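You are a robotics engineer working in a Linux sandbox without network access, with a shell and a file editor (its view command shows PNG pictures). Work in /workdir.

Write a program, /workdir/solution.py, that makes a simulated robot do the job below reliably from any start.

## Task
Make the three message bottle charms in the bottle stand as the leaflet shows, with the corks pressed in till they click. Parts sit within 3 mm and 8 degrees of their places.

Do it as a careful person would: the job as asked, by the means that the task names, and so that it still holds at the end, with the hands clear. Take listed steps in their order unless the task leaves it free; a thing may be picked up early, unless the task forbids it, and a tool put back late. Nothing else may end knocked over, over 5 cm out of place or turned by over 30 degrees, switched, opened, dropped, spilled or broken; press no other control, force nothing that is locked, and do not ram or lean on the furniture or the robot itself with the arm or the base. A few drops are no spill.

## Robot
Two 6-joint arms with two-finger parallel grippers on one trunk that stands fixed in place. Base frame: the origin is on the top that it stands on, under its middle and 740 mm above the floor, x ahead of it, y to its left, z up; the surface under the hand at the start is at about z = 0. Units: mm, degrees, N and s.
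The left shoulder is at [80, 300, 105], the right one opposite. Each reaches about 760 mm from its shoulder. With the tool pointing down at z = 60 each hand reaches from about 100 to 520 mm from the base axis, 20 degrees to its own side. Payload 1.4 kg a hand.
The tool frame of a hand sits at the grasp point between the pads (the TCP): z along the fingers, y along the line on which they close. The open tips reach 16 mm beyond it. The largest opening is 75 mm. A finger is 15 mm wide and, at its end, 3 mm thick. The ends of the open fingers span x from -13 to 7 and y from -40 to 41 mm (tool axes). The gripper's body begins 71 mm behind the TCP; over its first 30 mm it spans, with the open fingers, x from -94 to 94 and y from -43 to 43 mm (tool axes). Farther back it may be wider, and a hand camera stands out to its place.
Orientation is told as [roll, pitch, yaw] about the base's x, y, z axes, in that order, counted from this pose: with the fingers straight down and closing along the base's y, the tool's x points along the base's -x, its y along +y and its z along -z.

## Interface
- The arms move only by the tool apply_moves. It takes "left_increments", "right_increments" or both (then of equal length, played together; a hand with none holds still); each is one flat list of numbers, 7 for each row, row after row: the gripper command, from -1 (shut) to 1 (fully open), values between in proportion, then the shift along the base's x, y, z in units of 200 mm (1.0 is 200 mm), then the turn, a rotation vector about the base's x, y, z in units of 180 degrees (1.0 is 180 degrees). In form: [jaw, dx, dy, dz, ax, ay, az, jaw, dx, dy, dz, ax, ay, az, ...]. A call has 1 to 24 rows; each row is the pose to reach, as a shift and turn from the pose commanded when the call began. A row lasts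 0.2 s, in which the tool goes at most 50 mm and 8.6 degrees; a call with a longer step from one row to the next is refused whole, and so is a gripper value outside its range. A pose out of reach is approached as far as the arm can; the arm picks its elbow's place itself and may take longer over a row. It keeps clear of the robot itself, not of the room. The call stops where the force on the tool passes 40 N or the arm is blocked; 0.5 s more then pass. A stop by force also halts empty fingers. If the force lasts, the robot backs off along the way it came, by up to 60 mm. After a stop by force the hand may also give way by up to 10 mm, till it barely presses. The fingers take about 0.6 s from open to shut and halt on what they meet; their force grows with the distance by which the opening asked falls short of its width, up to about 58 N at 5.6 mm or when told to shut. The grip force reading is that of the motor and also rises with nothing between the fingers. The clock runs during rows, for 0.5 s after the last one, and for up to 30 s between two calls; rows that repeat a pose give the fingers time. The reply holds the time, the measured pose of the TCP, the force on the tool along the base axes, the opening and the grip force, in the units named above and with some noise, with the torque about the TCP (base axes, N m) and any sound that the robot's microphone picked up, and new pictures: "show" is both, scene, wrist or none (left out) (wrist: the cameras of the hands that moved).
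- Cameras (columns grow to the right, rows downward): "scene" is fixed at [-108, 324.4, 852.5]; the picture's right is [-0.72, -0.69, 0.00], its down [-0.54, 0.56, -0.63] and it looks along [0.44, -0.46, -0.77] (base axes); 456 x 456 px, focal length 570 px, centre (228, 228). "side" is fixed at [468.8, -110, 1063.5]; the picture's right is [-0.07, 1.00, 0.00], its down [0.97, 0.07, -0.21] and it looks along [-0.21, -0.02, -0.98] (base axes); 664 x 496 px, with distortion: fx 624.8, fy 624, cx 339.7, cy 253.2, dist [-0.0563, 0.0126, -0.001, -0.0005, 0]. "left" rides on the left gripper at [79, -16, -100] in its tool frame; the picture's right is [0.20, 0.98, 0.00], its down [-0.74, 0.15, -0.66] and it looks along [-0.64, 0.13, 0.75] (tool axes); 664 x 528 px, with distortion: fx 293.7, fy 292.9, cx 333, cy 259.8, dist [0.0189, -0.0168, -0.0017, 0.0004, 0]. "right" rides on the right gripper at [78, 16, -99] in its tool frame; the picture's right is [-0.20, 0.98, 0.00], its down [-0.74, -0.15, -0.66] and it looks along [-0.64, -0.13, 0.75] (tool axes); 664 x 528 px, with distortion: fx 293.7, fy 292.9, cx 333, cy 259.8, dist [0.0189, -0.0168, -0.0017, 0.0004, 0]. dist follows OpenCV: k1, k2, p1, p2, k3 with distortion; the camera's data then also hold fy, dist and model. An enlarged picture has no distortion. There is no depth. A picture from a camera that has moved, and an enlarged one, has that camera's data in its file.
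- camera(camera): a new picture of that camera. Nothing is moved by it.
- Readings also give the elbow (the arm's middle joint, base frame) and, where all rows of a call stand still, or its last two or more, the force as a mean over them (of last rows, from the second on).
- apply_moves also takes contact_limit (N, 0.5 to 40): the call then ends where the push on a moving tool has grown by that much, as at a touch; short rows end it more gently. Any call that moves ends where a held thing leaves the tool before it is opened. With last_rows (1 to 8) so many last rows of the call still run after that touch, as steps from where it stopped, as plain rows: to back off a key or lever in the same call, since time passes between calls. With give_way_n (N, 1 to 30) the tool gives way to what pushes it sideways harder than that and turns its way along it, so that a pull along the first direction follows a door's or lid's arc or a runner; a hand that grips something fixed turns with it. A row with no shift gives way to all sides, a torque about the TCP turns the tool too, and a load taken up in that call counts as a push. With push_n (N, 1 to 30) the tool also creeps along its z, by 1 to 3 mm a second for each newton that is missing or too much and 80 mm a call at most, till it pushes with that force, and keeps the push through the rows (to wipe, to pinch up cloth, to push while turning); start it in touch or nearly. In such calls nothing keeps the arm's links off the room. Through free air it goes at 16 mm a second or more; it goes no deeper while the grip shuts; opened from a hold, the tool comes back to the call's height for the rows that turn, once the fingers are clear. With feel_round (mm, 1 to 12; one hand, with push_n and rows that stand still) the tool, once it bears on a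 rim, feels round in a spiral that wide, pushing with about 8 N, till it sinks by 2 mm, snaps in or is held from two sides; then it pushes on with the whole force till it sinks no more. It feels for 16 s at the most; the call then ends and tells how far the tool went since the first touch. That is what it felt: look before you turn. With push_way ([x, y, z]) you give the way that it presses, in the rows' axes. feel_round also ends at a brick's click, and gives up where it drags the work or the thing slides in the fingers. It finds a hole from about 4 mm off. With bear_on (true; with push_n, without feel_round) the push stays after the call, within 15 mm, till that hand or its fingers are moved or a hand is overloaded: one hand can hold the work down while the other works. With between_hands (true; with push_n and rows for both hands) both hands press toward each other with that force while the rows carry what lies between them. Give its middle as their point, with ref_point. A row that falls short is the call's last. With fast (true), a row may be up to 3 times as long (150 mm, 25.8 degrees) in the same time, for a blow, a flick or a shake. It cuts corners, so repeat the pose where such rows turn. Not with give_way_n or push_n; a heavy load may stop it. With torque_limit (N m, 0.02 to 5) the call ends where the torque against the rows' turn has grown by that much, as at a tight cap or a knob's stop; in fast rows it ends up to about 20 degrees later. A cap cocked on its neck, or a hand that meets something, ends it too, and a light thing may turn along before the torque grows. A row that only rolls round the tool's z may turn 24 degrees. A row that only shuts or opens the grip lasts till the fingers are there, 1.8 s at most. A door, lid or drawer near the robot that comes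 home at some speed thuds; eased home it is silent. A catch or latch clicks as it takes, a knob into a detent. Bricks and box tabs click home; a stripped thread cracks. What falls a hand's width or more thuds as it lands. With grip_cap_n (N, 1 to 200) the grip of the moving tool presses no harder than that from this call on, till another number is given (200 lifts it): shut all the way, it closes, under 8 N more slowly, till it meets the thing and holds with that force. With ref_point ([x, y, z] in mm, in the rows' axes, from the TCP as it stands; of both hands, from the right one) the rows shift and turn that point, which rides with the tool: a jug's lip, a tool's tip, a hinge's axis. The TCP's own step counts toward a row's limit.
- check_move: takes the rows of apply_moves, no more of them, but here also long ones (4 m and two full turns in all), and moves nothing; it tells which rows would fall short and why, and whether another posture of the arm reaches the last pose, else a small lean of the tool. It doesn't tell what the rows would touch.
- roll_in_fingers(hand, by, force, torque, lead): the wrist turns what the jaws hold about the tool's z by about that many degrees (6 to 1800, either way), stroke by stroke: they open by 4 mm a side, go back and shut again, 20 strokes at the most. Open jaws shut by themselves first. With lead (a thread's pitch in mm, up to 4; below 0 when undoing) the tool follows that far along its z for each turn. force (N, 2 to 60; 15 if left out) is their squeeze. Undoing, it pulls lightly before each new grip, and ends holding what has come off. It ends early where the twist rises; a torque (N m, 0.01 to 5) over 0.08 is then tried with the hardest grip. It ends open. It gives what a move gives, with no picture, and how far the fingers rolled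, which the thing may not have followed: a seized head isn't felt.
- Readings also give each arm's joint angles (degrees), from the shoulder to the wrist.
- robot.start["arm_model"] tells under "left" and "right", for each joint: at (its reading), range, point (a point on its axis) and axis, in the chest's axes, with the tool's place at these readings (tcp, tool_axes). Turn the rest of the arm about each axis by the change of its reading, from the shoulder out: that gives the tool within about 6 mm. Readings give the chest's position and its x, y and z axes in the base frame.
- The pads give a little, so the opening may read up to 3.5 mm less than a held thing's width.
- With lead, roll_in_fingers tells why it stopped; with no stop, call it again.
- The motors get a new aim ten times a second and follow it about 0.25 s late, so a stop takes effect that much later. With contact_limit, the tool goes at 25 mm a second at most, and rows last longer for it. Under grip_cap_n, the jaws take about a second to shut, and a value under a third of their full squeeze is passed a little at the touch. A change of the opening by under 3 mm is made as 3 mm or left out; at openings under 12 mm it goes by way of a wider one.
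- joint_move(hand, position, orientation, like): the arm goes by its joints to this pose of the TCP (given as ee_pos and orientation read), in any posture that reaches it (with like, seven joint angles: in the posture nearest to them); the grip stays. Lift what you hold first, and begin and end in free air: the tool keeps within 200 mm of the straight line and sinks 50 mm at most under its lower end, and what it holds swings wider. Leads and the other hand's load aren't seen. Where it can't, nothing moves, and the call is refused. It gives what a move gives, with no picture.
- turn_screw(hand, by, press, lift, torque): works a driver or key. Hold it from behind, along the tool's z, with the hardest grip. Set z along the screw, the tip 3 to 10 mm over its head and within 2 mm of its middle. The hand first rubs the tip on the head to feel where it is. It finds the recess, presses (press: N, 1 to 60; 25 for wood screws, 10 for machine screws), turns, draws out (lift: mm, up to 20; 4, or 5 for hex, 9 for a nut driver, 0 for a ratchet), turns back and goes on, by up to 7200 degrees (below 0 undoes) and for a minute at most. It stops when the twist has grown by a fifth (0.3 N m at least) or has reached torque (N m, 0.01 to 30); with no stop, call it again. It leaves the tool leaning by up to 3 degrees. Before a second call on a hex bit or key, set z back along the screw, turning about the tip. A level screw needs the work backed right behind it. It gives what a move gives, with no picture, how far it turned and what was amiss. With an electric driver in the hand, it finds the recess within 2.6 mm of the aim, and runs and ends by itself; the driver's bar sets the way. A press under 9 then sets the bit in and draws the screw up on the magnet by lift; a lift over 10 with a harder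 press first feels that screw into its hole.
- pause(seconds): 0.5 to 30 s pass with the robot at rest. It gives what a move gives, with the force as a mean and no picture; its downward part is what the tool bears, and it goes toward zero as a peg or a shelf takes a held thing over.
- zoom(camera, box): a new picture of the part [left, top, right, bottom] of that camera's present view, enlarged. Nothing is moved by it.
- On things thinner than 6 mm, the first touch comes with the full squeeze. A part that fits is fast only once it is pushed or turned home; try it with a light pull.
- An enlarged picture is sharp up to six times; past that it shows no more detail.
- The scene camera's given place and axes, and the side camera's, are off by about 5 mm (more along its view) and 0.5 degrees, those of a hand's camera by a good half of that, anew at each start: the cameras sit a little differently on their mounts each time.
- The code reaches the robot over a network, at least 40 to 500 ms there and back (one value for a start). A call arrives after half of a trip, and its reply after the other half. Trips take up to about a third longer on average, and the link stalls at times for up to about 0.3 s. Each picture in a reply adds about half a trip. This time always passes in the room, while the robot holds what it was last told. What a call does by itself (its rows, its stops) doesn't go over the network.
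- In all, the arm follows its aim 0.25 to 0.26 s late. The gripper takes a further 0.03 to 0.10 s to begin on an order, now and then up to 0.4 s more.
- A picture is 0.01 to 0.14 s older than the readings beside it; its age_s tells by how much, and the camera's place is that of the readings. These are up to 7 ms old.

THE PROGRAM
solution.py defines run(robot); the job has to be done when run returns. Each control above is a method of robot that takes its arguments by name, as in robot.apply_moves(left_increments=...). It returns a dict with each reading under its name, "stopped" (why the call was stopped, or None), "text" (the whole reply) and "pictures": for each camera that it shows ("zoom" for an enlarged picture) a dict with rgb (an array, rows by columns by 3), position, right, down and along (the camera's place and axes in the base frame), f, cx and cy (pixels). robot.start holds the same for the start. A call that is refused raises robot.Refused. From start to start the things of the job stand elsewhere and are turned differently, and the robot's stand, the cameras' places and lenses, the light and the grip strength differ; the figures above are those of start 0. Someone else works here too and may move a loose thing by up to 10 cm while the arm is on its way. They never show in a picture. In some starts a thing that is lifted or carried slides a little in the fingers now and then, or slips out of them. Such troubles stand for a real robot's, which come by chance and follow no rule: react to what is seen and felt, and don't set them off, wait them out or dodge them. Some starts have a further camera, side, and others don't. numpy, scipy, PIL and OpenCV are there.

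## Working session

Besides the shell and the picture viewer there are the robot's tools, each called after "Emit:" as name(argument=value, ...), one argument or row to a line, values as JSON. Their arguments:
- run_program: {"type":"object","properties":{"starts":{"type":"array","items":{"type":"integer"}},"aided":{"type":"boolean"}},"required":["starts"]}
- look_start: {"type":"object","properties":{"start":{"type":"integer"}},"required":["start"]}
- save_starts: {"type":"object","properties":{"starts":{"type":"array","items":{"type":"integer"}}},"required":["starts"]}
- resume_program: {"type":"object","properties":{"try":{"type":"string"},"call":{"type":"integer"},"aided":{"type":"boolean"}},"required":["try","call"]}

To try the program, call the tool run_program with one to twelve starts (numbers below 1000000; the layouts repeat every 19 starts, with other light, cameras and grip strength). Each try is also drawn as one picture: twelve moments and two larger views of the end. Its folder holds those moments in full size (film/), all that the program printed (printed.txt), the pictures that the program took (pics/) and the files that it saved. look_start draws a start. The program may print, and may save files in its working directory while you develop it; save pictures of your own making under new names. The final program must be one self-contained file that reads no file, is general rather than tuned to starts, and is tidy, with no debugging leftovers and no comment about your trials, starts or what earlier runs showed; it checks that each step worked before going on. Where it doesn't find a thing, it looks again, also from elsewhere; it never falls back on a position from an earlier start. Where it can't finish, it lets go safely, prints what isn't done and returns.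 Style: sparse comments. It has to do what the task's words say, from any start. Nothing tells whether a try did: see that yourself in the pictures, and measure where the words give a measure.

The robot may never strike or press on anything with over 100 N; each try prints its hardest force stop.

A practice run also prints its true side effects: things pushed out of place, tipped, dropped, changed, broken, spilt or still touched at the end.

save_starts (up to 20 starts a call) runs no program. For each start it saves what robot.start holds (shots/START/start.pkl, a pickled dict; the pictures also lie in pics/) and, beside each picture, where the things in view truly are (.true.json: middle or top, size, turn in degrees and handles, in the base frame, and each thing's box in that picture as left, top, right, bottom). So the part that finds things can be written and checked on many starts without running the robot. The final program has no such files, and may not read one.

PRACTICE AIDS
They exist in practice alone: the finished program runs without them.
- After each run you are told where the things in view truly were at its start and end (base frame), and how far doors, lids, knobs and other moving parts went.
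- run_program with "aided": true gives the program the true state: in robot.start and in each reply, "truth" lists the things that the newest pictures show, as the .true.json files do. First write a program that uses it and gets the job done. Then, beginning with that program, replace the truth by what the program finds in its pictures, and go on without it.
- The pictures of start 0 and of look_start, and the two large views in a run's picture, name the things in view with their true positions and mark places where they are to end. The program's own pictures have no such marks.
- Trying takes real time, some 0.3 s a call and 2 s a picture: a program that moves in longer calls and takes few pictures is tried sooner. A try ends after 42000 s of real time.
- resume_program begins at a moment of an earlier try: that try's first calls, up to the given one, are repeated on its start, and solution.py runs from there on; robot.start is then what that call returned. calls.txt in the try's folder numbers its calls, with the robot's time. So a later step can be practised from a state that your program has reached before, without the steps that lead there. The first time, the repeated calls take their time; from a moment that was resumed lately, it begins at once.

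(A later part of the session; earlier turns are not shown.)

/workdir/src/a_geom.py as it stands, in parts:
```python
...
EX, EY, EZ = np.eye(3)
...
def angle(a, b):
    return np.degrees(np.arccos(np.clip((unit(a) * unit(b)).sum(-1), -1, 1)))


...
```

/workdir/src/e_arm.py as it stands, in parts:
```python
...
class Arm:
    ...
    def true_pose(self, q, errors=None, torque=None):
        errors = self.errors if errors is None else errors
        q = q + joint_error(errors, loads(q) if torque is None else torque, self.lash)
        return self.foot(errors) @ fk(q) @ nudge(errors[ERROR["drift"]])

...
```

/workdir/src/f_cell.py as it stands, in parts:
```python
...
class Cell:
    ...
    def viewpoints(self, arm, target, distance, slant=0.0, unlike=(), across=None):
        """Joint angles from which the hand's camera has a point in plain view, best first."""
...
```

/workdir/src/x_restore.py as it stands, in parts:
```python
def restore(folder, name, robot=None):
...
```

```bash
cd /workdir; cat src/g_sight.py; cat src/c_room.py | sed -n 95,260p
```

```text
# ---------------------------------------------------------------- keeping track of parts

COUNTS = {"bottle": 3, "cork": 3, **{colour: 1 for colour in CHROMA}}
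LEVELS = (STAND_TOP, 20.0, 18.0, FELT_Z, 0.0)
FLOORS = (STAND_FLOOR, BOARD[2])


def new_part(look):
    kind = "pearl" if look in PEARLS else "scroll" if look in CHROMA else look
    return Part(kind, look if look in CHROMA else None, np.eye(4))


def off_ray(view, point, other):
    """Distance of a point from the line of sight to another."""
    return norm(np.cross(unit(other - view.eye), point - view.eye))


class Watch(Cell):
    """Finds the loose parts and keeps their poses up to date."""

    def __init__(self, robot):
        super().__init__(robot)
        self.rejected, self.last_seen, self.installed = [], {}, {}

    def missing(self):
        return [look for look, count in COUNTS.items() if sum(part.look == look for part in self.parts) < count]

    def look(self, arm):
        """A wide picture; the parts, and the pictures of them, keep their places beside the nearest fixture."""
        before = self.estimate.places()
        view = super().look(arm)
        for part in self.parts:
            name = "stand" if part.home is not None else min(before, key=lambda name: norm(part.place - before[name][:3, 3]))
            change = self.estimate.place(name) @ inv(before[name])
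            if part.home is not None or norm(move(change, part.place) - part.place) < 12:
                part.T = change @ part.T
                if part.view is not None:
                    part.view.T = change @ part.view.T
        return view

    @staticmethod
    def zoom(arm, wide, *balls):
        """An enlarged picture that holds some balls, each given as (middle, radius)."""
        ring = bearing(np.arange(0, 360, 30.0))
        return arm.enlarge(wide, np.vstack([point + half * ring @ along_axis(point - wide.eye).T for point, half in balls]))

    def resting(self, part, view, point, axis, along=0.0):
        """The pose of a part that rests on something, with one point of its axis in the line of sight to a point."""
        ray = unit(point - view.eye)
        for level in LEVELS:
            place = view.eye + ray * (level + part.depth(axis) + along * axis[2] - view.eye[2]) / ray[2] - along * axis
            if self.ground(place) > level - 0.6:
                break
        return pose(along_axis(axis), place)

    def holes(self):
        """The mouth, radius and floor height of every hole."""
        return [(move(place, (x, y, top)), radius, STAND_FLOOR if name == "stand" else BOARD[2])
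                for name, place in self.estimate.places().items() for y, _, _, top, xs, radius in RACKS[name] for x in xs]

    def seat(self, part):
        """Uses that a part stands or lies on a level face, where its fitted pose agrees with that."""
        def impose(k, error, doubt):
            gain = part.P @ k / (k @ part.P @ k + doubt ** 2)
            part.T, part.P = shifted(part.T, gain * error), part.P - np.outer(gain, k @ part.P)

        under = self.ground(move(part.T, np.outer([-0.7, 0, 0.7, -1.2, 1.2], EZ * part.reach)))
        slope_allowed = 0.2 if part.kind == "bottle" and np.ptp(under) < 1 else 0.09
        upright, lying = abs(part.axis[2]) > 0.993, abs(part.axis[2]) < slope_allowed and np.ptp(under[:3]) < 1
        if upright:
            for k in (0, 1):
                impose(np.eye(6)[3 + k], np.degrees(np.cross(part.axis, EZ * np.sign(part.axis[2]))[k]), 0.05)
        elif lying:
            impose(np.r_[0, 0, 0, unit(np.cross(EZ, part.axis))], np.degrees(part.axis[2]), 0.3)
        pts = move(part.T, part.points())
        low = pts[pts[:, 2] < pts[:, 2].min() + 1.0].mean(0)
        low[2] = part.place[2] - part.depth(part.axis)
        doubt = part.P[:3, 2] / (part.P[2, 2] + 0.25 ** 2)
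        errors = [level - low[2] for level in {*LEVELS, *FLOORS, *self.supports(part, low)}
                  if np.isclose(self.supports(part, low + doubt * (level - low[2])), level).any()]
        error = min(errors, key=abs, default=-99)
        afloat = 6.0 if part.kind == "bottle" and (upright or lying) else 1.5
        if -afloat - 3 * math.sqrt(part.P[2, 2]) < error < 1.5 + 5 * math.sqrt(part.P[2, 2]):
            impose(np.eye(6)[2], error, 0.25)

    def supports(self, part, low):
        """The heights that a part's lowest point may have at some place."""
        heights = list(self.ground(low + grid([-3, 3], [-3, 3], [0])))
        for mouth, radius, floor in self.holes():
            if norm((low - mouth)[:2]) < 6 and part.axis[2] > 0.99:
                heights += [floor] if radius > part.radius else [mouth[2] - 8] * (part.kind == "cork")
        return heights

    def identify(self, arm, wide, look, point, direction):
        """Takes an enlarged picture of a spotted place; gives the part that is there, if any."""
        part = new_part(look)
        if direction is EZ:
            poses = [self.resting(part, wide, point, EZ, 29.0)]
        else:
            across = None if direction is None else np.cross(direction, point - wide.eye)
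            poses = [self.resting(part, wide, point, axis) for axis in part.axes(across)]
        reach = 18 if part.kind == "bottle" and direction is not EZ else 8
        scores, places = part.slide(wide, poses, reach)
        if scores.max() < 0.25:
            return None
        view = self.zoom(arm, wide, (places[scores.argmax()], part.reach + 18))
        quality, part.T, part.P = part.locate(view, poses, reach, spread(5, 8))
        if not part.plausible(view, part.T, quality) or any(other.distance(part.place) < 0 for other in self.parts):
            return None
        part.score, part.view = quality, view
        self.seat(part)
        return part

    def scan(self, arm, wide, middle, half):
        """Adds the parts that a wide picture shows round a point and that are not known yet."""
        self.cloth.carve(wide)
        holes = [mouth for mouth, _, _ in self.holes()]
        for strength, look, point, direction in spot(wide, COUNTS, middle, half):
            wanted = look in self.missing()
            known = [part for part in self.parts if part.look == look or part.home is not None or not wanted]
            line = point + unit(wide.eye - point) * np.arange(-25, 90, 4.0)[:, None]
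            if (any(part.distance(line).min() < 5 for part in known) or self.behind_leaflet(point) > 3
                    or (look == "cork" and min(off_ray(wide, hole, point) for hole in holes) < 9)
                    or (not wanted and strength < (0.62 if look == "cork" else 0.48))
                    or sum(look == name and norm(point - at) < 12 for name, at in self.rejected) >= (3 if wanted else 1)):
                continue
            part = self.identify(arm, wide, look, point, direction)
            if part is None:
                self.rejected.append((look, point))
            else:
                self.parts.append(part)

    def survey(self, wanted, near=None):
        """Looks over the table, beginning near a point, till the wanted parts are found."""
        stand = self.estimate.place("stand")
        stops = [("right", (300, 40)), ("right", (120, 100)), ("right", (-100, 100)), ("left", (-200, 60)), ("left", (-380, 130)),
                 ("right", (420, 120)), ("right", (380, -40)), ("right", (150, -60)), ("right", (0, 170)), ("right", (-120, -60)),
                 ("left", (-380, -30)), ("left", (-250, 200))]
        stops = [(self.arms[hand], move(stand, (*at, 0))) for hand, at in stops]
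        if near is not None:
            stops = [(self.nearest_arm(near), near * (1, 1, 0))] + sorted(stops, key=lambda stop: norm(stop[1] - near))
        for k, (arm, target) in enumerate(stops * 2):
            if not set(wanted) & set(self.missing()) and (near is not None or k >= 5):
                return
            wide = self.look_at(arm, target, 330 if k < len(stops) else 270, slant=30 if k < len(stops) else 12)
            if wide is not None:
                self.scan(arm, wide, wide.eye, 420)

    def nearest_arm(self, point):
        return min(self.arms.values(), key=lambda arm: norm(point - arm.base[:3, 3]) + 60 * arm.side)

    def inspect(self, part):
        """Fits a part afresh in a close picture, together with its last one; forgets it if it isn't there."""
        across = None if part.view is None else part.place - part.view.eye
        for slant in (28, 42, 12):
            for arm in (self.nearest_arm(part.place), self.other(self.nearest_arm(part.place))):
                wide = self.look_at(arm, part.place, 200, slant=slant, across=across)
                if wide is not None:
                    break
            else:
                continue
            view = self.zoom(arm, wide, (part.place, part.reach + 16))
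            axes = part.axes()
            if part.kind == "bottle":
                axes = axes[(np.abs(axes @ part.axis) > 0.92) | (axes[:, 2] == 1)]
            poses = [part.T] + [pose(along_axis(axis, part.T[:3, :3]), part.place) for axis in axes]
            quality, T, P = part.locate(view, poses, 9, spread(5, 8), part.view)
            if part.plausible(view, T, quality):
                part.T, part.P, part.score, part.view, part.sure = T, P, quality, view, True
                self.seat(part)
                twins = [other for other in self.parts if other is not part and other.distance(part.place) < 0]
                if any(other.home is not None for other in twins):
                    break
                self.parts = [other for other in self.parts if other not in twins]
                self.scan(arm, wide, part.place, 130)
                return True
            if quality < 0.35 and slant != 28:
                break
        self.forget(part)
        return False

    def weed(self):
        """Where more parts of a sort are known than there are, takes a closer look at the least clear ones."""
        for look, count in COUNTS.items():
            for _ in range(4):
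                alike = [part for part in self.parts if part.look == look]
                doubtful = [part for part in alike if not part.sure and part.home is None]
                if len(alike) > count and doubtful:
                    self.inspect(min(doubtful, key=lambda part: part.score))

    def forget(self, part):
        self.parts = [other for other in self.parts if other is not part]
        self.rejected, self.last_seen[part.look] = [], part.place

    def follow_up(self, part, view, reach=5):
        """Corrects a part's pose by one more picture; tells whether it is still there."""
        start = pose(part.T[:3, :3], part.slide(view, [part.T], reach)[1][0])
        share, T, P = part.fit(view, part.T, part.P + spread(0.8, 1.0), start)
        quality = (share + part.agreement(view, T)) / 2
        if quality < 0.4:
            return False
        part.T, part.P, part.view = T, P, view
        return True

    def gauge(self, arm, view):
        """Measures how the held part sits between the fingers: as it was taken, unless it has clearly slid."""
        part, tool = arm.held, view.T @ inv(arm.lens)
        pad, axes, part.shaded = shift((0, 0, 10)), np.kron(np.eye(2), tool[:3, :3]), True
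        turns = [0] if part.kind == "pearl" else [0, *np.arange(-90, -1, 6.0), *np.arange(6, 91, 6.0)]
        poses = [tool @ pad @ pose(turn(EY, a)) @ inv(pad) @ arm.taken for a in turns]
        scores, places = part.slide(view, poses, 9)
        likely = dict.fromkeys([0, *np.argsort(0.002 * np.abs(turns) - part.evidence(view, poses, scores))[:3]])
        fits = []
        for slid, k in [(False, 0)] + [(True, k) for k in likely]:
            start = pose(poses[k][:3, :3], places[k]) if slid else poses[0]
            mm = max(0.7, norm(start[:3, 3] - poses[k][:3, 3]))
            pitch = 3.0 if k or part.kind == "bottle" else 0.2
            share, T, _ = part.fit(view, poses[k], axes @ spread((mm, 0.6, mm), (0.6, pitch, 0.6)) @ axes.T, start)
            quality = (share + part.agreement(view, T)) / 2
            toll = 0.03 * slid + 0.04 * (k > 0) + 0.0015 * angle(T[:3, 2], poses[0][:3, 2])
            fits.append((part.evidence(view, [T], [quality])[0] - toll, quality, slid, T))
        part.shaded = False
        _, quality, slid, T = max(fits, key=lambda fit: fit[0])
        if quality < 0.3:
            raise Trouble(f"the {part} does not show in the fingers")
        part.T, arm.grasp = T, inv(tool) @ T
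        if slid:
            arm.taken = arm.grasp
        return quality
    around = np.dstack([*np.meshgrid(span, span), np.zeros((len(span),) * 2)])
    if stand:
        light = np.log(rgb[..., 0] + 8)
        gx, gy = cv2.Sobel(light, -1, 1, 0), cv2.Sobel(light, -1, 0, 1)
        weight = cv2.erode(valid.astype(np.uint8), np.ones((5, 5))) / (np.hypot(gx, gy) + 0.5)

        def top_edges(yaw):
            own = around @ turn(EZ, yaw)
            holes = norm(own[:, :, None] - np.outer(HOLES, EX)).min(2) - 10.5
            sides = (RACKS[name][0][1:3] - np.abs(own[..., :2])).min(-1)
            return np.gradient(np.tanh(holes / 2) + 0.6 * np.tanh(sides / 2))[::-1]

        return best_places((gx * weight, gy * weight), top_edges, pts, np.arange(-180, 0, 2.0), 4)
    blue = blueness(rgb)
    felt = np.clip((blue - np.percentile(blue[valid], 25) - 0.4) / 0.25, -1, 1) * valid

    def pattern(yaw):
        x, y, _ = np.moveaxis(around @ turn(EZ, yaw), -1, 0)
        margin = np.maximum(np.abs(x) - FELT[0], np.abs(y) - FELT[1])
        kernel = np.where(margin < 0, 1.0, -1.5 * (margin < 25))
        for middle, a, b, *_ in RACKS[name]:
            kernel[(np.abs(x) < a) & (np.abs(y - middle) < b)] = -2.0
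        return (kernel,)

    return best_places((felt,), pattern, pts, np.arange(-180, 180, 5.0), 3)


def find_leaflet(views, places):
    """The middle and direction of the leaflet's lower edge, with y pointing behind it."""
    votes = 0.0
    for view in views:
        rgb, valid, pts = view.from_above((250, -750), (800, 350), 4.0, 0.0)
        for name, place in places.items():
            valid &= (np.abs(move(inv(place), pts)[..., :2]) > np.add(fixture_boxes(name)[-1][1:3], 6)).any(-1)
        if valid.sum() > 500:
            near = view.from_above((100, -650), (400, 150), 8.0, 0.0)
            wood = np.percentile(blueness(near[0])[near[1]], 30) if near[1].sum() > 100 else -0.55
            votes = votes + np.clip((blueness(rgb) - wood - 0.28) / 0.1, -1, 1) * valid
    span = np.arange(-260, 261, 4.0)
    around = np.dstack([*np.meshgrid(span, span), np.zeros((len(span),) * 2)])

    def edge(yaw):
        x, y, _ = np.moveaxis(around @ turn(EZ, yaw), -1, 0)
        sheet = np.clip(np.minimum(210 - np.abs(x), y) / 4, -1, 1)
        return (sheet * (np.abs(y) < 22) * (np.abs(x) < 255),)

    return flat(*best_places((np.clip(votes, -2, 2),), edge, pts, np.arange(-130, -49, 1.0), 1)[0])


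# What sets a true tool pose off from the read one: (name, expected value, spread).
ARM_ERRORS = [
    ("offset", [0] * 6, [0.7, 1.0, 1.0, 2.5, 2.0, 2.0]),
    ("sag", [0, 0.045, 0.05, 0.25, 0.42, 0], [0, 0.02, 0.04, 0.1, 0.15, 0]),
    ("play", [-0.08, 0, 0, 0.15, 0.09, 0.11], [0.025, 0, 0, 0.06, 0.04, 0.05]),
    ("foot", [3, 0, -1, 0, -0.8, 0], [9, 6, 5, 0.4, 0.7, 0]),
    ("mount", [0] * 6, [2.2, 2.2, 2.2, 0.35, 0.35, 0.35]),
    ("drift", [0] * 6, [0.3, 0.3, 0.3, 0.06, 0.06, 0.06]),
]
ERROR = {name: slice(6 * k, 6 * k + 6) for k, (name, _, _) in enumerate(ARM_ERRORS)}
ERROR_MEAN, ERROR_SPREAD = (np.concatenate([row[k] for row in ARM_ERRORS]).astype(float) for k in (1, 2))


def joint_error(errors, torque, lash):
    bearing_on = np.tanh(torque / 0.05)
    bearing_on[..., 0] = lash
    return errors[ERROR["offset"]] + errors[ERROR["sag"]] * torque + errors[ERROR["play"]] * bearing_on


class Estimate:
    """One Kalman filter over both arms' errors and the places of the fixtures."""

    def __init__(self):
        n = len(ERROR_MEAN)
        self.index = {"left": np.arange(n), "right": np.arange(n, 2 * n)}
        self.index.update({name: 2 * n + 3 * k + np.arange(3) for k, name in enumerate(RACKS)})
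        self.x = np.concatenate([ERROR_MEAN, ERROR_MEAN, np.zeros(3 * len(RACKS))])
        self.P = np.diag(np.concatenate([ERROR_SPREAD, ERROR_SPREAD, np.ones(3 * len(RACKS))]) ** 2)
        self.known = set()

    def __getitem__(self, name):
        return self.x[self.index[name]]

    def place(self, name):
        return flat(*self[name])

    def places(self):
        return {name: self.place(name) for name in RACKS if name in self.known}

    def loosen(self, name, mm, degrees):
        k = self.index[name]
        self.P[k, k] += np.square([mm, mm, degrees])

    def age(self, hand, travel):
        """The part of an arm's error that the model misses fades as the joints move."""
        k, keep = self.index[hand][ERROR["drift"]], math.exp(-0.02 - travel / 40)
        self.x[k] *= keep
        self.P[k] *= keep
        self.P[:, k] *= keep
        self.P[k, k] += (1 - keep ** 2) * ERROR_SPREAD[ERROR["drift"]] ** 2

    def sensitivity(self, hand, camera, x):
        """The camera's pose, and how it shifts and turns with each of the arm's errors."""
        T = camera(x[self.index[hand]])
        back = inv(T)

        def change(errors):
            D = back @ camera(errors)
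            return np.r_[D[:3, 3], rotvec(D[:3, :3])]

        return T, slope(change, x[self.index[hand]])[1]

    def rows(self, view, hand, name, x, T, A, own):
        """Pixels of a fixture's points, and their Jacobian over the whole state."""
        at = x[self.index[name]]
        uv, J = slope(lambda d: view.pixels(move(flat(*(at + d[6:])), own), T @ nudge(d[:6])).ravel(), np.zeros(9))
        rows = np.zeros((len(uv), len(x)))
        rows[:, self.index[hand]], rows[:, self.index[name]] = J[:, :6] @ A, J[:, 6:]
        return uv.reshape(-1, 2), rows.reshape(len(own), 2, -1)

    def doubt(self, view, hand, camera, names):
        """Largest spread, in pixels, of where the fixtures are expected."""
        T, A = self.sensitivity(hand, camera, self.x)
        spread = [0.0]
        for name in names:
            own = grid([-80, 0, 80], [0] if name == "stand" else [-100, 0, 100], [15])
            uv, rows = self.rows(view, hand, name, self.x, T, A, own)
            spread += [math.sqrt(np.trace(r @ self.P @ r.T)) for r in rows[view.sees(uv)]]
        return max(spread)

    def fit(self, view, hand, camera, names, prior, P, reach, x):
        """Fits fixtures' edges from x on; gives the state, its covariance and each one's (points matched, number in view)."""
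        tally = {}
        for reach in [r for r in (14, 10, 7, 4.5, 3) if r <= reach] + [2, 2]:
            T, A = self.sensitivity(hand, camera, x)
            H, g = np.zeros_like(P), np.zeros_like(x)
            scale = reach / 3.5 if reach > 2 else 0.45
            for name in names:
                own, n, seen, shown = match_edges(view, name, flat(*x[self.index[name]]), reach, T)
                tally[name] = (own[:0], shown)
                if len(own) >= 8:
                    uv, rows = self.rows(view, hand, name, x, T, A, own)
                    r, rows = ((uv - seen) * n).sum(1), np.einsum("ij,ijk->ik", n, rows)
                    tally[name] = (own[np.abs(r) < 0.8], shown)
                    w = 1 / (1 + (r / scale) ** 2) / (2 * scale) ** 2
                    H += rows.T @ (rows * w[:, None])
                    g += rows.T @ (w * (rows @ (x - prior) - r))
            after = np.linalg.solve(np.eye(len(x)) + P @ H, P)
            x = prior + after @ g
        return x, (after + after.T) / 2, tally

    def aimed(self, view, hand, camera, names):
        """The state with the camera's direction searched coarsely, for an arm that is little known yet."""
        arm = self.index[hand]
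        T, A = self.sensitivity(hand, camera, self.x)
        turns = grid(np.arange(-7, 7.1, 1.0), np.arange(-7, 7.1, 1.0), np.arange(-4, 4.1, 2.0))
        scores = sum(felt_score(view, name, self.place(name), [T @ pose(rot(t)) for t in turns]) for name in names)
        C = self.P[:, arm] @ A.T
        want = np.r_[0, 0, 0, turns[np.argmax(scores)]]
        return self.x + C @ np.linalg.solve(A @ C[arm] + np.diag([1, 1, 1, 0.01, 0.01, 0.01]), want)

    def update(self, view, hand, camera):
        """Takes in a wide picture; gives the fixtures that matched and those that are not where they were."""
        names, lost, share = list(self.places()), [], {}
        while names:
            doubt = self.doubt(view, hand, camera, names)
            boards = [name for name in names if name != "stand"]
```

```bash
cd /workdir; cat replan.py; cat lg.sh; sed -n 1,131p src/x_dev.py; ls runs | tail -12; ls runs/030_start90 | head -30
```

```text
# replan.py run snapshot kind x y [slot]
from bench import *
cell=restore('runs/'+sys.argv[1],sys.argv[2]); at=np.array([*map(float,sys.argv[4:6]),10])
part=min([p for p in cell.parts if p.kind==sys.argv[3]],key=lambda p:norm(p.place-at)); slot=int(sys.argv[6]) if len(sys.argv)>6 else 0
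cell.tried=[]
if len(sys.argv)>7: part.T=pose(along_axis(bearing(float(sys.argv[7]))),at)
t=time.time(); plan=cell.plan(part,slot); print(part.place,part.axis,'%.0fs'%(time.time()-t))
if plan:
    g=inv(plan.pick.tool)@part.T; print(plan.arm.hand,plan.cost,plan.pick.cost,plan.pick.opening,'at',g[:3,3],'axis',g[:3,2],'toolz',plan.pick.tool[:3,2],'home' if plan.target is None else plan.target.poses[0][:3,2:].T,ways(cell,part,plan,slot))
    print('fabric',cell.cloth.distance(move(plan.pick.tool,hand_points(round(plan.pick.opening),False))).min())
#!/bin/bash
# lg.sh run from to [grep -v pattern]: log lines between two call numbers
awk -v a=$2 -v b=$3 '{n=substr($1,2)+0; if (n>=a && n<=b) print}' /workdir/runs/$1/log.txt | grep -v -E "${4:-zzzz}" | sed -E 's/ [0-9]+s\]/]/; s/\[ +/[/g; s/ +/ /g; s/\. / /g; s/\.\]/]/g' | cut -c1-${5:-170}


import pickle, time, traceback
np.set_printoptions(precision=2, suppress=True, linewidth=200)
DEV = dict(views=[], robot=None, n=0, k=-1, things=[], fits=[], t0=time.time())
LOGF = open('log.txt', 'w')
def say(*a):
    print('[%d %ds]' % (DEV['n'], time.time() - DEV['t0']), *a, file=LOGF, flush=True)
def note_truth(truth):
    if isinstance(truth, dict): truth = truth.get('things') or sum([v.get('things', v) if isinstance(v, dict) else v for v in truth.values()], [])
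    DEV['truth'] = truth
    for t in truth:
        many = t['name'] in ('charm bottle', 'cork stopper')
        DEV['things'] = [o for o in DEV['things'] if o['name'] != t['name'] or (many and norm(np.subtract(o['centre'], t['centre'])) > 15)] + [t]
class Spy:
    def __init__(s, robot):
        s._r = robot; s.start = robot.start; s.Refused = robot.Refused
        if robot.start.get('truth'): note_truth(robot.start['truth'])
    def __getattr__(s, name):
        f = getattr(s._r, name)
        def call(**kw):
            r = f(**kw); DEV['n'] += 1
            if r.get('pictures'): DEV['pic'] = list(r['pictures'].values())[0]; DEV['k'] += len(r['pictures'])
            if r.get('truth'): note_truth(r['truth'])
            if r.get('stopped'): say('STOP', r['stopped'])
            for l in r['text'].split('\n'):
                if l.split(':')[0].split('_')[0] not in ('clock', 'left', 'right', 'chest position', 'chest axes') and name not in ('camera', 'zoom') and l.strip() and 'joints allow' not in l: say('TEXT', l[:300])
            return r
        return call
def keep(view, arm, tag):
    view.k = len(DEV['views'])
    DEV['views'].append(dict(n=DEV['n'], k=DEV['k'], things=list(DEV['things']), leaflet=DEV.get('leaflet'), tag=tag, hand=arm.hand, pic={k: v for k, v in DEV['pic'].items() if k != 'rgb'}, T=view.T.copy(), lens=arm.lens,
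        opening=arm.opening, places=arm.estimate.places(), truth=DEV.get('truth'), q=arm.q.copy(), tool=arm.tool, gains=view.gains, grasp=arm.grasp.copy() if arm.held else None))
def after(cls, name):
    def wrap_(g):
        f = getattr(cls, name)
        def h(*a, **k):
            t = time.time(); r = f(*a, **k); DEV['dt'] = time.time() - t; g(r, *a, **k); return r
        setattr(cls, name, h)
    return wrap_
_look = Cell.look
def look(self, arm):
    before = arm.tool @ arm.lens; DEV['leaflet'] = self.leaflet; DEV['cell'] = self
    v = _look(self, arm); keep(v, arm, 'wide')
    say('look', 'v%d' % v.k, arm.hand, arm.q.round(), [m[:2] for m in v.matched], *(['ASTRAY', self.astray] if self.astray else []), 'inno', np.array(gap(before, v.T)))
    return v
Cell.look = look
@after(Arm, 'enlarge')
def _(v, self, *a, **k): keep(v, self, 'zoom')
def true_of(part, T):
    cell = DEV['cell']; word = {'cork': 'stopper'}.get(part.kind, part.kind)
    ts = [t for t in DEV.get('truth') or [] if t['name'].endswith(word) and t['name'].startswith(part.colour or '')]
    if not ts: return ''
    G = gauge(cell); t = min(ts, key=lambda t: norm(move(G, t['centre']) - T[:3, 3]))
    return 'err %s tilt %.0f/%s' % ((T[:3, 3] - move(G, t['centre'])).round(1), angle(T[:3, 2], EZ), t['tilt'])
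def gauge(cell):
    A = []; B = []
    for t in DEV['things']:
        for n in RACKS:
            if n.split()[0] in t['name'] and n.split()[-1] in t['name'] and (n == 'stand') == ('stand' in t['name']):
                A.append(t['centre'][:2]); B.append(cell.estimate[n][:2])
    if not A: return np.eye(4)
    A, B = np.array(A), np.array(B); a, b = A - A.mean(0), B - B.mean(0)
    th = np.degrees(np.arctan2((a[:, 0] * b[:, 1] - a[:, 1] * b[:, 0]).sum(), (a * b).sum()))
    return flat(*B.mean(0), th) @ flat(*-A.mean(0), 0)
def fitted(tag, part, view, T, text):
    DEV['fits'].append(dict(tag=tag, kind=part.kind, colour=part.colour, view=view.k, T=T.copy(), text=text, n=DEV['n']))
    say(tag, 'f%d' % (len(DEV['fits']) - 1), part, T[:3, 3].round(1), T[:3, 2].round(2), text, true_of(part, T))
@after(Part, 'plausible')
def _(r, part, view, T, quality): fitted('seen' if r else 'NOT', part, view, T, 'q%.2f c%.2f m%.3f k%.1f' % (quality, *part.colouring(view, T), part.marks(view, T)))
@after(Watch, 'follow_up')
def _(r, self, part, view, *a, **k): fitted('follow' if r else 'NOFOLLOW', part, view, part.T, '')
@after(Watch, 'gauge')
def _(r, self, arm, view): fitted('gauge', arm.held, view, arm.held.T, 'q%.2f at %s ax %s' % (r, arm.grasp[:3, 3].round(1), arm.grasp[:3, 2].round(2)))
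@after(Watch, 'seat')
def _(r, self, part): say('   seated', part.place.round(1), true_of(part, part.T))
@after(Arm, 'line')
def _(r, arm, T, step=15.0, **k): say('  line', arm.hand, 'left', (arm.tool[:3, 3] - T[:3, 3]).round(2), '%.2f' % gap(arm.tool, T)[1], 'F', arm.force.round(1), 'w', arm.opening)
@after(Arm, 'wiggle')
def _(r, arm, T): say('  WIGGLE', arm.hand, 'left', (arm.tool[:3, 3] - T[:3, 3]).round(2), 'F', arm.force.round(1))
@after(Arm, 'set_opening')
def _(r, arm, mm, *a, **k): say('  jaw', mm, k, arm.opening, arm.reply[arm.hand + '_grasp_force'])
@after(Part, 'eyelet')
def _(r, part, view): say('  eyelet', heading(r[0][:3, 0]).round(1), '%.2f' % r[1])
@after(Arm, 'push')
def _(r, arm, n): say('  push', n, 'F', arm.force.round(1), 'z %.1f' % arm.tool[2, 3], 'snapped' if arm.snapped else '')
@after(Arm, 'ease_off')
def _(r, arm): say('  eased', 'F', arm.force.round(1), 'z %.1f' % arm.tool[2, 3])
_check = Arm.check_command
def check_command(arm):
    d = arm.command[:3, 3] - read_pose(arm.reply, arm.hand)[:3, 3]
    if norm(d) > 4 or arm.crept: say('  command off', d.round(1))
    _check(arm)
Arm.check_command = check_command
@after(Job, 'peer')
def _(v, self, slot): say('PEER', slot, 'v%d' % v.k, 'slant %.0f' % angle(v.eye - self.mouth('bottle', slot), EZ), sorted(k for k, s in self.installed if s == slot))
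def attempt(self, step, *a):
    name = step.__name__ + ' ' + ' '.join(str(getattr(x, 'hand', x)) for x in a)
    try:
        self.free_hands()
        if step.__name__ in ('install', 'align'): snapshot(self, 's%d' % DEV['n']); say('BEGIN', name, 'clock', max(arm.reply['clock'] for arm in self.arms.values()))
        step(*a)
    except Trouble as e:
        say('TROUBLE', name, e); snapshot(self, 't%d' % DEV['n']); DEV['troubles'] = DEV.get('troubles', 0) + 1
        if DEV['troubles'] < 7: print('T%d' % DEV['n'], name, e)
        if DEV['troubles'] > 12: finish(); raise SystemExit
    except Exception:
        say('CRASH', traceback.format_exc()); print('CRASH', name)
        DEV['crashes'] = DEV.get('crashes', 0) + 1
        if DEV['crashes'] > 2: finish(); raise SystemExit
    if step.__name__ == 'install': finish()
Job.attempt = attempt
_plan = Planner.plan
def plan(self, part, slot):
    t = time.time(); p = _plan(self, part, slot)
    if True:
        if p is None: say('PLAN', part, 'NONE'); snapshot(self, 'noplan%d' % DEV['n'])
        else:
            g = inv(p.pick.tool) @ part.T
            say('PLAN', part, part.place.round(), part.axis.round(2), p.arm.hand, 'home' if p.target is None else 'up' if p.target.poses[0][2, 2] > .9 else 'relay', 'cost %.0f' % p.cost, 'at', g[:3, 3].round(1), 'lean %.0f' % np.degrees(np.arctan2(-g[0, 2], -g[2, 2])), 'open', p.pick.opening, 'fab %.0f' % p.pick.fabric, '%.0fs' % (time.time() - t))
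    return p
Planner.plan = plan
@after(Hands, 'lift')
def _(r, self, arm, part, hold):
    if hold.fabric < 44: say('LIFT', 'alone' if r else 'CAUGHT'); print('fabric', round(hold.fabric), r)
def snapshot(cell, name):
    parts = [dict(p.__dict__, view=p.view.k if p.view is not None else None) for p in cell.parts]
    pickle.dump(dict(parts=parts, x=cell.estimate.x, P=cell.estimate.P, leaflet=cell.leaflet, pro=cell.cloth.pro.astype(np.int16), con=cell.cloth.con.astype(np.int16), n=DEV['n'], aligned=cell.aligned, tried=cell.tried, last_seen=cell.last_seen, held={h: cell.parts.index(a.held) if a.held in cell.parts else None for h, a in cell.arms.items()},
        arms={h: {k: v for k, v in a.__dict__.items() if k not in ('robot', 'estimate', 'held', 'reply')} for h, a in cell.arms.items()}), open(name + '.pkl', 'wb'))
def finish():
    pickle.dump(DEV['views'], open('views.pkl', 'wb')); pickle.dump(DEV['fits'], open('fits.pkl', 'wb'))
029_start83
029_start84
029_start85
029_start86
029_start87
030_start88
030_start89
030_start90
030_start91
030_start92
030_start93
030_start94
calls.txt
film.png
fits.pkl
log.txt
printed.txt
s141.pkl
s244.pkl
s275.pkl
s305.pkl
s334.pkl
s365.pkl
s394.pkl
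s423.pkl
s452.pkl
s496.pkl
s51.pkl
s575.pkl
s654.pkl
s767.pkl
s770.pkl
s773.pkl
s775.pkl
s777.pkl
s87.pkl
solution.py
t412.pkl
t441.pkl
t773.pkl
t775.pkl
t777.pkl
```

```bash
cd /workdir; sed -n 260,299p src/c_room.py; sed -n 1,95p src/c_room.py
```

```text
            boards = [name for name in names if name != "stand"]
            start = self.aimed(view, hand, camera, boards) if doubt > 7 and boards else self.x
            x, P, tally = self.fit(view, hand, camera, names, self.x, self.P, 3 + 3 * doubt, start)
            share = {name: len(good) / shown for name, (good, shown) in tally.items() if shown > 70}
            worst = min(share, key=share.get, default=None)
            if worst is None or share[worst] > 0.3:
                if share:
                    self.x, self.P = x, P
                break
            names.remove(worst)
            del share[worst]
            lost.append(worst)
        view.T = camera(self[hand])
        return list(share), lost

    def find(self, view, hand, camera, name):
        """Looks for a fixture anywhere in a wide picture."""
        taken = {other: place for other, place in self.places().items() if other != name}
        k, best = self.index[name], (0.0, None, None)
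        for guess in guess_places(view, name, taken):
            prior, P = self.x.copy(), self.P.copy()
            prior[k], P[k], P[:, k] = guess, 0, 0
            P[k, k] = np.square([30, 30, 10])
            x = prior
            for _ in range(2):
                x, after, tally = self.fit(view, hand, camera, [name], prior, P, 4.5 if name == "stand" else 14, x)
            good, shown = tally[name]
            whole = shown > 220
            if name == "stand":
                rims = [(norm(good - (hole, 0, STAND_TOP)) < 12).sum() for hole in HOLES]
                ends = [(good[:, 0] * way > 83).sum() for way in (1, -1)]
                whole = min(rims) >= 7 or (name in self.known and min(ends) >= 4 and sum(rims) >= 10)
            if whole and len(good) / max(shown, 1) > best[0]:
                best = (len(good) / shown, x, after)
        if best[0] < (0.4 if name == "stand" else 0.6):
            return False
        _, self.x, self.P = best
        self.known.add(name)
        view.T = camera(self[hand])
        return True


# ---------------------------------------------------------------- boards and stand

# In their own frames x runs along the rows of holes. A rack is (y, half length, half width, top, holes, radius).
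BOARD, FELT, FELT_Z = (120, 130, 8), (115, 125), 8.45
STAND_TOP, STAND_FLOOR, HOLES = 22.0, 12.0, (-56, 0, 56)
RACKS = {
    "bottle board": [(60, 84, 25, 20, HOLES, 10.9), (-50, 84, 25, 18, HOLES, 8.0)],
    "scroll board": [(60, 100, 20, 18, (-75, -25, 25, 75), 6.9)],
    "stand": [(0, 84, 25, STAND_TOP, HOLES, 10.5)],
}
BRIGHTER, LESS_BLUE = np.array([1.0, 0, 0]), np.array([1.0, 0, -1])


def fixture_edges(name, eye):
    """Points on a fixture's edges, their directions, outward normals and the outward change of colour."""
    rows = []

    def box(y, a, b, z, change, wanted=lambda n, facing: True):
        for n, half, length in ((EX, a, b), (-EX, a, b), (EY, b, a), (-EY, b, a)):
            middle, along = n * half + (0, y, z), np.cross(EZ, n)
            if wanted(n, unit(eye - middle) @ n):
                t = np.arange(2.5 - length, length - 2, 4.0)[:, None]
                rows.append((middle + t * along, along, n, change))

    for y, a, b, top, holes, radius in RACKS[name]:
        box(y, a - 0.15, b - 0.12, top, -BRIGHTER)
        n = bearing(np.arange(0, 360, 22.5))
        rows += [(n * radius + (x, y, top), np.cross(EZ, n), n, BRIGHTER) for x in holes]
    if name == "stand":
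        box(0, 84, 25, 6, -BRIGHTER, lambda n, facing: facing > 0.25)
        box(0, 84, 30, 6, BRIGHTER, lambda n, facing: n[1] and -0.15 < facing < 0)
    else:
        box(0, *FELT, FELT_Z, LESS_BLUE)
    return [np.concatenate([np.broadcast_to(row[k], row[0].shape) for row in rows]) for k in range(4)]


def fixture_boxes(name):
    """Solid boxes standing on the table, as (y, half length, half width, top)."""
    return [rack[:4] for rack in RACKS[name]] + [(0, 84, 30, 6) if name == "stand" else (0, *BOARD)]


def match_edges(view, name, place, reach, T):
    """Pairs the fixture's edges with steps of colour up to reach pixels away."""
    own, along, out, change = fixture_edges(name, move(inv(place), T[:3, 3]))
    pts = move(place, own)
    uv, n = image_normals(view, pts, along @ place[:3, :3].T, out @ place[:3, :3].T, T)
    steps = np.arange(-reach - 1.5, reach + 1.6, 0.5)
    line = uv[:, None] + n[:, None] * steps[:, None]
    colour = (sample(view.rgb, line) * change[:, None]).sum(-1)
    rise = (colour[:, 4:] - colour[:, :-4]) * view.sees(line[:, 2:-2])
    offset, height = peak(rise * (1 - 0.3 * (steps[2:-2] / (reach + 1)) ** 2), steps[2:-2])
    shown = view.sees(uv) & (norm(pts - T[:3, 3]) < 520) & (unit(pts - T[:3, 3])[:, 2] < -0.25)
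    found = shown & (height > 0.045 * sample(view.rgb[..., 0], uv).clip(70))
    return own[found], n[found], (uv + n * offset[:, None])[found], int(shown.sum())


def felt_score(view, name, place, cameras):
    """For each camera pose, how well the outline of a board's felt agrees with the picture."""
    own, _, out, change = fixture_edges(name, EZ * 500)
    keep = change[:, 2] != 0
    inner, outer = (view.pixels(move(place, own[keep] + s * out[keep]), np.array(cameras)) for s in (-3, 3))
    step = blueness(sample(view.rgb, inner)) - blueness(sample(view.rgb, outer))
    return (np.clip(step, -0.1, 0.4) * view.sees(inner) * view.sees(outer)).sum(1)


def best_places(layers, kernels, pts, yaws, count):
    """Slides turned kernels over pictures from above; gives the best (x, y, yaw)."""
    found = []
    for yaw in yaws:
        score = sum(cv2.filter2D(layer.astype(np.float32), -1, kernel.astype(np.float32), borderType=cv2.BORDER_CONSTANT)
                    for layer, kernel in zip(layers, kernels(yaw)))
        at = np.unravel_index(score.argmax(), score.shape)
        found.append((score[at], np.array([*pts[at][:2], yaw])))
    found.sort(key=lambda item: -item[0])
    kept = []
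    for _, p in found:
        if all(norm(p[:2] - k[:2]) > 30 or abs(wrap(p[2] - k[2])) > 20 for k in kept):
            kept.append(p)
    return kept[:count]


def guess_places(view, name, taken):
    """Rough places of a fixture in one picture, outside the fixtures in taken."""
    stand = name == "stand"
    step, half = (2.0, 96) if stand else (5.0, 200)
    rgb, valid, pts = view.from_above((80, -850), (700, 420), step, STAND_TOP if stand else FELT_Z)
    for other, place in taken.items():
        if other != "stand":
            valid &= (np.abs(move(inv(place), pts)[..., :2]) > BOARD[:2]).any(-1)
    if valid.sum() * step ** 2 < 20000:
        return []
    span = np.arange(-half, half + 1, step)
    around = np.dstack([*np.meshgrid(span, span), np.zeros((len(span),) * 2)])
```

```bash
cd /workdir; cat bench.py; ./lg.sh 030_start90 385 420; ./lg.sh 030_start90 765 780
```

```text
# bench.py seed n kind: random lying parts on real layouts -> plans and ways
from dev import *
def cells():
    out=[]
    for f in sorted(glob.glob('runs/01[34]*/state.pkl')): out.append((os.path.dirname(f),'state'))
    return out
def ways(cell,part,plan,slot):
    arm=plan.arm; arm.q=PARKED.copy(); arm.command=arm.base@fk(arm.q); arm.held=None
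    arm.reply=dict(arm.reply,**{arm.hand+'_gripper_width':plan.pick.opening})
    q=arm.joints_for(above(plan.pick.tool,HOVER))
    if cell.way(arm,q) is None: return 'NOWAY1'
    arm.q=q; arm.command=arm.base@fk(q); arm.grasp=inv(plan.pick.tool)@part.T; arm.held=part
    if part.kind=='pearl': arm.grasp=as_held(part,arm.grasp)
    arm.reply=dict(arm.reply,**{arm.hand+'_gripper_width':part.width(arm.grasp)})
    hold=cell.putting(arm,part,arm.grasp,plan.target or cell.in_stand(part,arm.grasp,slot))
    r='NOPUT' if hold is None else 'NOWAY2' if cell.way(arm,arm.joints_for(above(hold.tool,HOVER))) is None else 'ok'
    arm.held=None; return r
def setup(seed,kind):
    rng=np.random.default_rng(seed); C=cells(); cell=restore(*C[seed%len(C)])
    for p in cell.parts: p.__dict__.setdefault('sure',False)
    if kind!='bottle':
        cell.parts=[p for p in cell.parts if p.kind!='bottle' and (kind!='cork' or p.kind=='cork' or p.colour=='purple')]
        for slot in range(3):
            b=Part('bottle',None,shift(cell.mouth('bottle',slot)+EZ*19)); b.home=slot; cell.parts.append(b); cell.installed['bottle',slot]=b
    part=[p for p in cell.parts if p.kind==kind and p.colour!='purple'][0]
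    board=cell.estimate.place('bottle board' if kind in('bottle','cork') else 'scroll board')
    while True:
        at=move(board,(rng.uniform(-150,150),rng.uniform(-110,190),0)); axis=EZ if kind=='pearl' else bearing(rng.uniform(0,360))
        part.T=pose(along_axis(axis),at+EZ*(cell.ground(at)+part.depth(axis)+0.1))
        pts=move(part.T,np.vstack([part.points()]+[rings(((z,part.radius),),30) for z in np.linspace(-1,1,7)*(part.reach-6)*(kind=='bottle')]))
        if cell.ground(at)<10 and cell.distance(pts,[part],cloth=0).min()>0: return cell,part
if __name__=='__main__':
    kind=sys.argv[3]; tally=collections.Counter()
    for seed in range(int(sys.argv[1]),int(sys.argv[1])+int(sys.argv[2])):
        cell,part=setup(seed,kind); t=time.time(); plan=cell.plan(part,1); t=time.time()-t
        what='NONE' if plan is None else ('home' if plan.target is None else 'up' if plan.target.poses[0][2,2]>.9 else 'relay')+' '+ways(cell,part,plan,1)
        tally[what]+=1; tally['t']+=t
        if 'NO' in what or t>25:
            own=move(inv(cell.estimate.place('bottle board' if kind in('bottle','cork') else 'scroll board')),part.place)
            print(seed,what,part.place.round(),part.axis.round(2),'own',own.round(),'%.0fs'%t,flush=True)
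    print(dict(tally))
[385] gauge f75 green scroll [216 -298.6 96.2] [-0 0 1] q0.70 at [1.8 -0.3 17.4] ax [-0.18 0 -0.98] err [0.5 -0.5 0.2] tilt 0/0
[385] follow f76 bottle [215.7 -298.3 41.1] [0.01 -0 1 ] err [0.2 -0.1 0.1] tilt 0/0
[385] seated [215.9 -298.4 41 ] err [0.4 -0.2 0 ] tilt 0/0
[386] line right left [-0.63 0.25 0.27] 0.21 F [0.1 0 0.4] w 11.3
[387] line right left [0.08 -0.43 0.77] 0.32 F [-0.2 -0.1 0.6] w 11.3
[388] line right left [-0.6 0.96 0.57] 0.12 F [0.5 0.4 0.6] w 11.3
[389] line right left [-0.34 0.87 -0.08] 0.25 F [0.2 -0.3 -0.1] w 11.3
[390] jaw 28.0 {} 28.4 0.0
[393] look v141 right [-38 -8 25 84 -14 36] ['st'] inno [0.26 0.03]
[394] PEER 1 v142 slant 1 ['bottle', 'pearl']
[394] seated [215.9 -298.4 43 ] err [1.4 -0.2 0 ] tilt 0/3
[394] BEGIN install scroll 2 clock 657.8
[396] look v143 right [-38 21 -10 72 11 80] ['sc'] inno [0.37 0.1 ]
[397] seen f77 red scroll [376 -537.3 22.9] [-0 -0 1] q0.84 c1.00 m0.151 k0.0 err [-0.1 -0.3 -0.1] tilt 0/0
[397] seated [376.2 -537.1 23.4] err [0 -0 0.4] tilt 0/0
[397] PLAN red scroll [376 -537 23] [0 0 1] right home cost 2 at [1.7 -0 17.8] lean 10 open 26 fab 630 0s
[398] jaw 26 {} 25.5 0.2
[400] look v145 right [-37 28 -12 63 0 1] ['sc'] inno [0.49 0.1 ]
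[401] follow f78 red scroll [376.4 -536.9 22.9] [0 -0 1] err [0.3 0.2 -0.1] tilt 0/0
[401] seated [376.4 -536.9 23 ] err [0.2 0.2 -0 ] tilt 0/0
[402] line right left [-0.24 -2.12 3.56] 0.70 F [-0.9 0 0 ] w 25.5
[403] line right left [0.26 -0.99 0.16] 0.62 F [-0.1 -0.1 1 ] w 25.5
[404] line right left [0.22 -0.91 -0.54] 0.48 F [-0.8 -0.5 0.8] w 25.5
[405] line right left [0.76 0.62 0.68] 0.39 F [0.7 -1.4 0.1] w 25.5
[406] jaw 0 {'grip_cap_n': 10} 11.0 19.5
[407] BUMP [-48 33 0]
[409] look v147 right [-14 -36 37 79 3 23] ['sc'] ASTRAY {'stand'} inno [0.52 0.06]
[410] gauge f79 red scroll [168.9 -322.6 113.3] [-0.01 -0 1 ] q0.67 at [0.8 -0.4 17.3] ax [-0.18 0 -0.98] err [16.8 -12.3 0.3] tilt 1/0
[410] NOFOLLOW f80 bottle [167.4 -321.6 41 ] [0 -0 1] err [-31.3 21.3 0 ] tilt 0/0
[412] look v149 right [22 -25 31 85 -5 -39] ['bo'] ASTRAY {'stand'} inno [0.66 0.08]
[412] TROUBLE install scroll 2 the stand was not found again
[414] look v150 right [5 -10 35 55 -1 -2] ['bo', 'sc'] ASTRAY {'stand'} inno [0.8 0.1]
[415] gauge f81 red scroll [280.2 -278.6 57.9] [-0 -0 1] q0.64 at [1.4 -0.3 17.7] ax [-0.18 0 -0.98] err [15.5 -10.9 0.9] tilt 0/0
[416] line right left [0.73 0.12 1.72] 0.29 F [-0.7 0.3 0.7] w 11.0
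[417] line right left [-0.07 -0.08 0.01] 0.29 F [0.3 0.5 -0.1] w 11.0
[418] line right left [-0.42 0.22 0.3 ] 0.27 F [-0.4 0.2 0.8] w 11.0
[419] line right left [0.71 0.41 0.39] 0.36 F [-1.1 0.3 1.1] w 11.0
[420] jaw 28.0 {} 27.8 0.1
[766] look v264 right [-54 -4 22 84 -14 35] ['sc', 'st'] inno [0.38 0.12]
[767] PEER 2 v265 slant 0 ['bottle', 'pearl', 'scroll']
[767] follow f149 cork [215.5 -354.5 76.3] [-0 -0 1] err [0.2 -0.3 0.3] tilt 0/0
[767] seated [215.5 -354.5 76.3] err [0.2 -0.3 0.3] tilt 0/0
[767] BEGIN align 0 clock 1287.5
[769] look v266 right [-30 -23 37 83 -18 59] ['st'] inno [0.8 0.14]
[770] PEER 0 v267 slant 0 ['bottle', 'cork', 'pearl', 'scroll']
[770] follow f150 cork [216.1 -241.9 76.5] [0 -0 1] err [0.3 0.3 0.5] tilt 0/0
[770] eyelet 92.0 0.84
[770] BEGIN align 1 clock 1290.6
[770] BUMP [-55 -4 -1]
[773] look v268 right [17 -27 30 84 -0 -28] ['bo', 'sc'] ASTRAY {'stand'} inno [0.99 0.04]
[773] TROUBLE align 1 the stand was not found again
[773] BEGIN align 2 clock 1298.5
[775] look v269 right [-59 -16 27 85 -9 15] ['sc'] ASTRAY {'stand'} inno [0.29 0.06]
[775] TROUBLE align 2 the stand was not found again
[775] BEGIN align 1 clock 1306.8
[777] look v270 right [16 -26 30 85 -1 -28] ['bo', 'sc'] ASTRAY {'stand'} inno [0.73 0.08]
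[777] TROUBLE align 1 the stand was not found again
[777] BEGIN align 2 clock 1314.9
[779] look v271 right [-59 -16 27 85 -8 15] ['sc'] ASTRAY {'stand'} inno [0.53 0.07]
[779] TROUBLE align 2 the stand was not found again
[780] END
```

```bash
cd /workdir; cp -r src bak/c10a; cat > t60.py <<'E'
from bench import *
cell=restore('runs/030_start90','t773')
arm=cell.arms['right']; print(cell.estimate['stand'])
for mid in ((160,-300),(215,-300),(280,-300)):
  for aside in ((0,0),(70,0),(70,90),(70,-90),(140,0),(-40,0)):
    row=[]
    for d,sl in ((290,10),(230,10),(290,30)):
        t=np.array([*np.add(mid,aside),0.0])
        q=cell.viewpoints(arm,t,d,slant=sl)
        if len(q):
            T=arm.true_pose(q[0])@arm.lens
            row.append('%3d sl%2.0f'%(len(q),angle(T[:3,3]-t,EZ)))
        else: row.append('  -     ')
    print(mid,aside,row)
E
python3 t60.py
```

```text
Traceback (most recent call last):
  File "/workdir/t60.py", line 2, in <module>
    cell=restore('runs/030_start90','t773')
  File "<string>", line 17, in restore
  File "<string>", line 9, in view
IndexError: list index out of range
```

```bash
cd /workdir; cat dev.py; cat src/x_restore.py
```

```text
# loads the library part of the program and a run's saved views
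import pickle,glob,json,os,sys,time
import numpy as np,cv2
from mont import mont
for f in sorted(glob.glob('/workdir/src/[a-w]_*.py')): exec(compile(open(f).read(),f,'exec'))
np.set_printoptions(precision=2,suppress=True,linewidth=200)
def load(run):
    V=pickle.load(open(f'/workdir/runs/{run}/views.pkl','rb'))
    files=[f for f in sorted(glob.glob(f'/workdir/runs/{run}/pics/*.png')) if not os.path.basename(f).startswith('000')]
    if not glob.glob(f'/workdir/runs/{run}/pics/000*'): files=files[1:]
    for k,d in enumerate(V):
        d['file']=files[d.get('k',k)]
    if 'gains' not in V[0]:
        for hand in ('left','right'):
            g=tint(V,hand)
            for d in V:
                if d['hand']==hand: d['gains']=g
    return V
def tint(V,hand):
    out=[]
    for d in V:
        if d['hand']==hand and d['tag']=='wide' and len(out)<1000:
            v=view_of(d)
            for n,P in d['places'].items():
                if n!='stand':
                    uv=v.pixels(move(P,grid(np.arange(-100,100,10),[-110,-90,0,10,110],[8]))); c=sample(v.rgb,uv)[v.sees(uv)]
                    out+=list(c[:,1:2]/c)
    return np.median(out,0)
def draw(v,part,T,size=200,half=None):
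    half=half or part.reach+6
    p=Patch(v,T[:3,3],half,size/2/half); im=bgr(p); im=np.clip(im*(130/max(np.median(im),40)),0,255).astype(np.uint8)
    own,uv,n,w=part_edges(p,T,part.kind)
    for a in uv: cv2.circle(im,tuple(np.round(a*8).astype(int).tolist()),5,(0,0,255),-1,cv2.LINE_AA,3)
    return im[:size,:size].copy()
def label(im,*lines):
    for k,l in enumerate(lines): cv2.putText(im,l,(2,12+13*k),0,.42,(0,0,0),3); cv2.putText(im,l,(2,12+13*k),0,.42,(255,255,255),1)
    return im
def view_of(d):
    rgb=cv2.imread(d['file'])[...,::-1]
    v=View(dict(d['pic'],rgb=rgb)); v.T=d['T']; v.gains=np.float32(d.get('gains',(1,1,1)))
    for s in fingers(d['opening'])+BODY: v.hide(move(v.T@inv(d['lens']),s),1)
    return v
def bgr(v): return np.clip(v.rgb[...,::-1],0,255).astype(np.uint8).copy()
def hull(im,v,pts,col,sc=1):
    uv=(v.pixels(pts)+0.5)*sc-0.5
    cv2.polylines(im,[cv2.convexHull(np.round(uv*8).astype(np.int32))],True,col,1,cv2.LINE_AA,3)
exec(open('/workdir/src/x_restore.py').read())

def restore(folder, name, robot=None):
    import pickle, glob, os
    S = pickle.load(open(f'{folder}/{name}.pkl', 'rb'))
    V = pickle.load(open(f'{folder}/views.pkl', 'rb'))
    files = [f for f in sorted(glob.glob(f'{folder}/pics/*.png')) if not os.path.basename(f).startswith('000')]
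    def view(k):
        if k is None: return None
        d = V[k]; v = View(dict(d['pic'], rgb=cv2.imread(files[d['k']])[..., ::-1])); v.T = d['T']; v.gains = np.float32(d['gains']); v.k = k
        for s in fingers(d['opening']) + BODY: v.hide(move(v.T @ inv(d['lens']), s), 1)
        return v
    class R: start = pickle.load(open('/workdir/shots/1/start.pkl', 'rb'))
    cell = Job(R); cell.robot = robot
    cell.estimate.x, cell.estimate.P, cell.estimate.known = S['x'], S['P'], set(RACKS)
    cell.leaflet = S['leaflet']; cell.cloth.pro, cell.cloth.con = S['pro'].astype(float), S['con'].astype(float)
    for d in S['parts']:
        p = Part(d['kind'], d['colour'], d['T']); p.__dict__.update(d); p.view = view(d['view']); cell.parts.append(p)
        if p.home is not None: cell.installed[p.kind, p.home] = p
    for h, a in cell.arms.items():
        a.__dict__.update(S['arms'][h]); a.robot = robot
        a.reply = dict(R.start, **{h + '_gripper_width': (a.jaw + 1) * 37.5})
        if S.get('held', {}).get(h) is not None: a.held = cell.parts[S['held'][h]]
    cell.tried = S.get('tried', []); cell.n = S['n']; cell.aligned = S.get('aligned', set()); cell.last_seen = S.get('last_seen', {})
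    return cell
```

```bash
cd /workdir; sed -i 's/        if k is None: return None/        if k is None or not files: return None/' src/x_restore.py; ls runs/030_start90/pics 2>/dev/null | head -3; python3 t60.py
```

```text
[ 160.71 -302.58  -91.06]
(160, -300) (0, 0) ['  -     ', '  3 sl10', '  -     ']
(160, -300) (70, 0) ['  8 sl30', '197 sl10', '  8 sl30']
(160, -300) (70, 90) [' 51 sl10', '230 sl10', ' 51 sl30']
(160, -300) (70, -90) [' 49 sl10', '231 sl10', ' 49 sl30']
(160, -300) (140, 0) ['212 sl10', '269 sl10', '198 sl30']
(160, -300) (-40, 0) ['  -     ', '  -     ', '  -     ']
(215, -300) (0, 0) ['  1 sl30', '160 sl10', '  1 sl30']
(215, -300) (70, 0) ['171 sl10', '257 sl10', '171 sl30']
(215, -300) (70, 90) ['194 sl10', '266 sl10', '187 sl30']
(215, -300) (70, -90) ['215 sl10', '270 sl10', '205 sl30']
(215, -300) (140, 0) ['253 sl10', '274 sl10', '231 sl30']
(215, -300) (-40, 0) ['  -     ', ' 33 sl10', '  -     ']
(280, -300) (0, 0) ['148 sl10', '253 sl10', '148 sl30']
(280, -300) (70, 0) ['254 sl10', '274 sl10', '231 sl30']
(280, -300) (70, 90) ['262 sl10', '265 sl10', '236 sl30']
(280, -300) (70, -90) ['266 sl10', '274 sl10', '248 sl30']
(280, -300) (140, 0) ['281 sl10', '210 sl10', '268 sl30']
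(280, -300) (-40, 0) [' 22 sl20', '215 sl10', ' 22 sl30']
```

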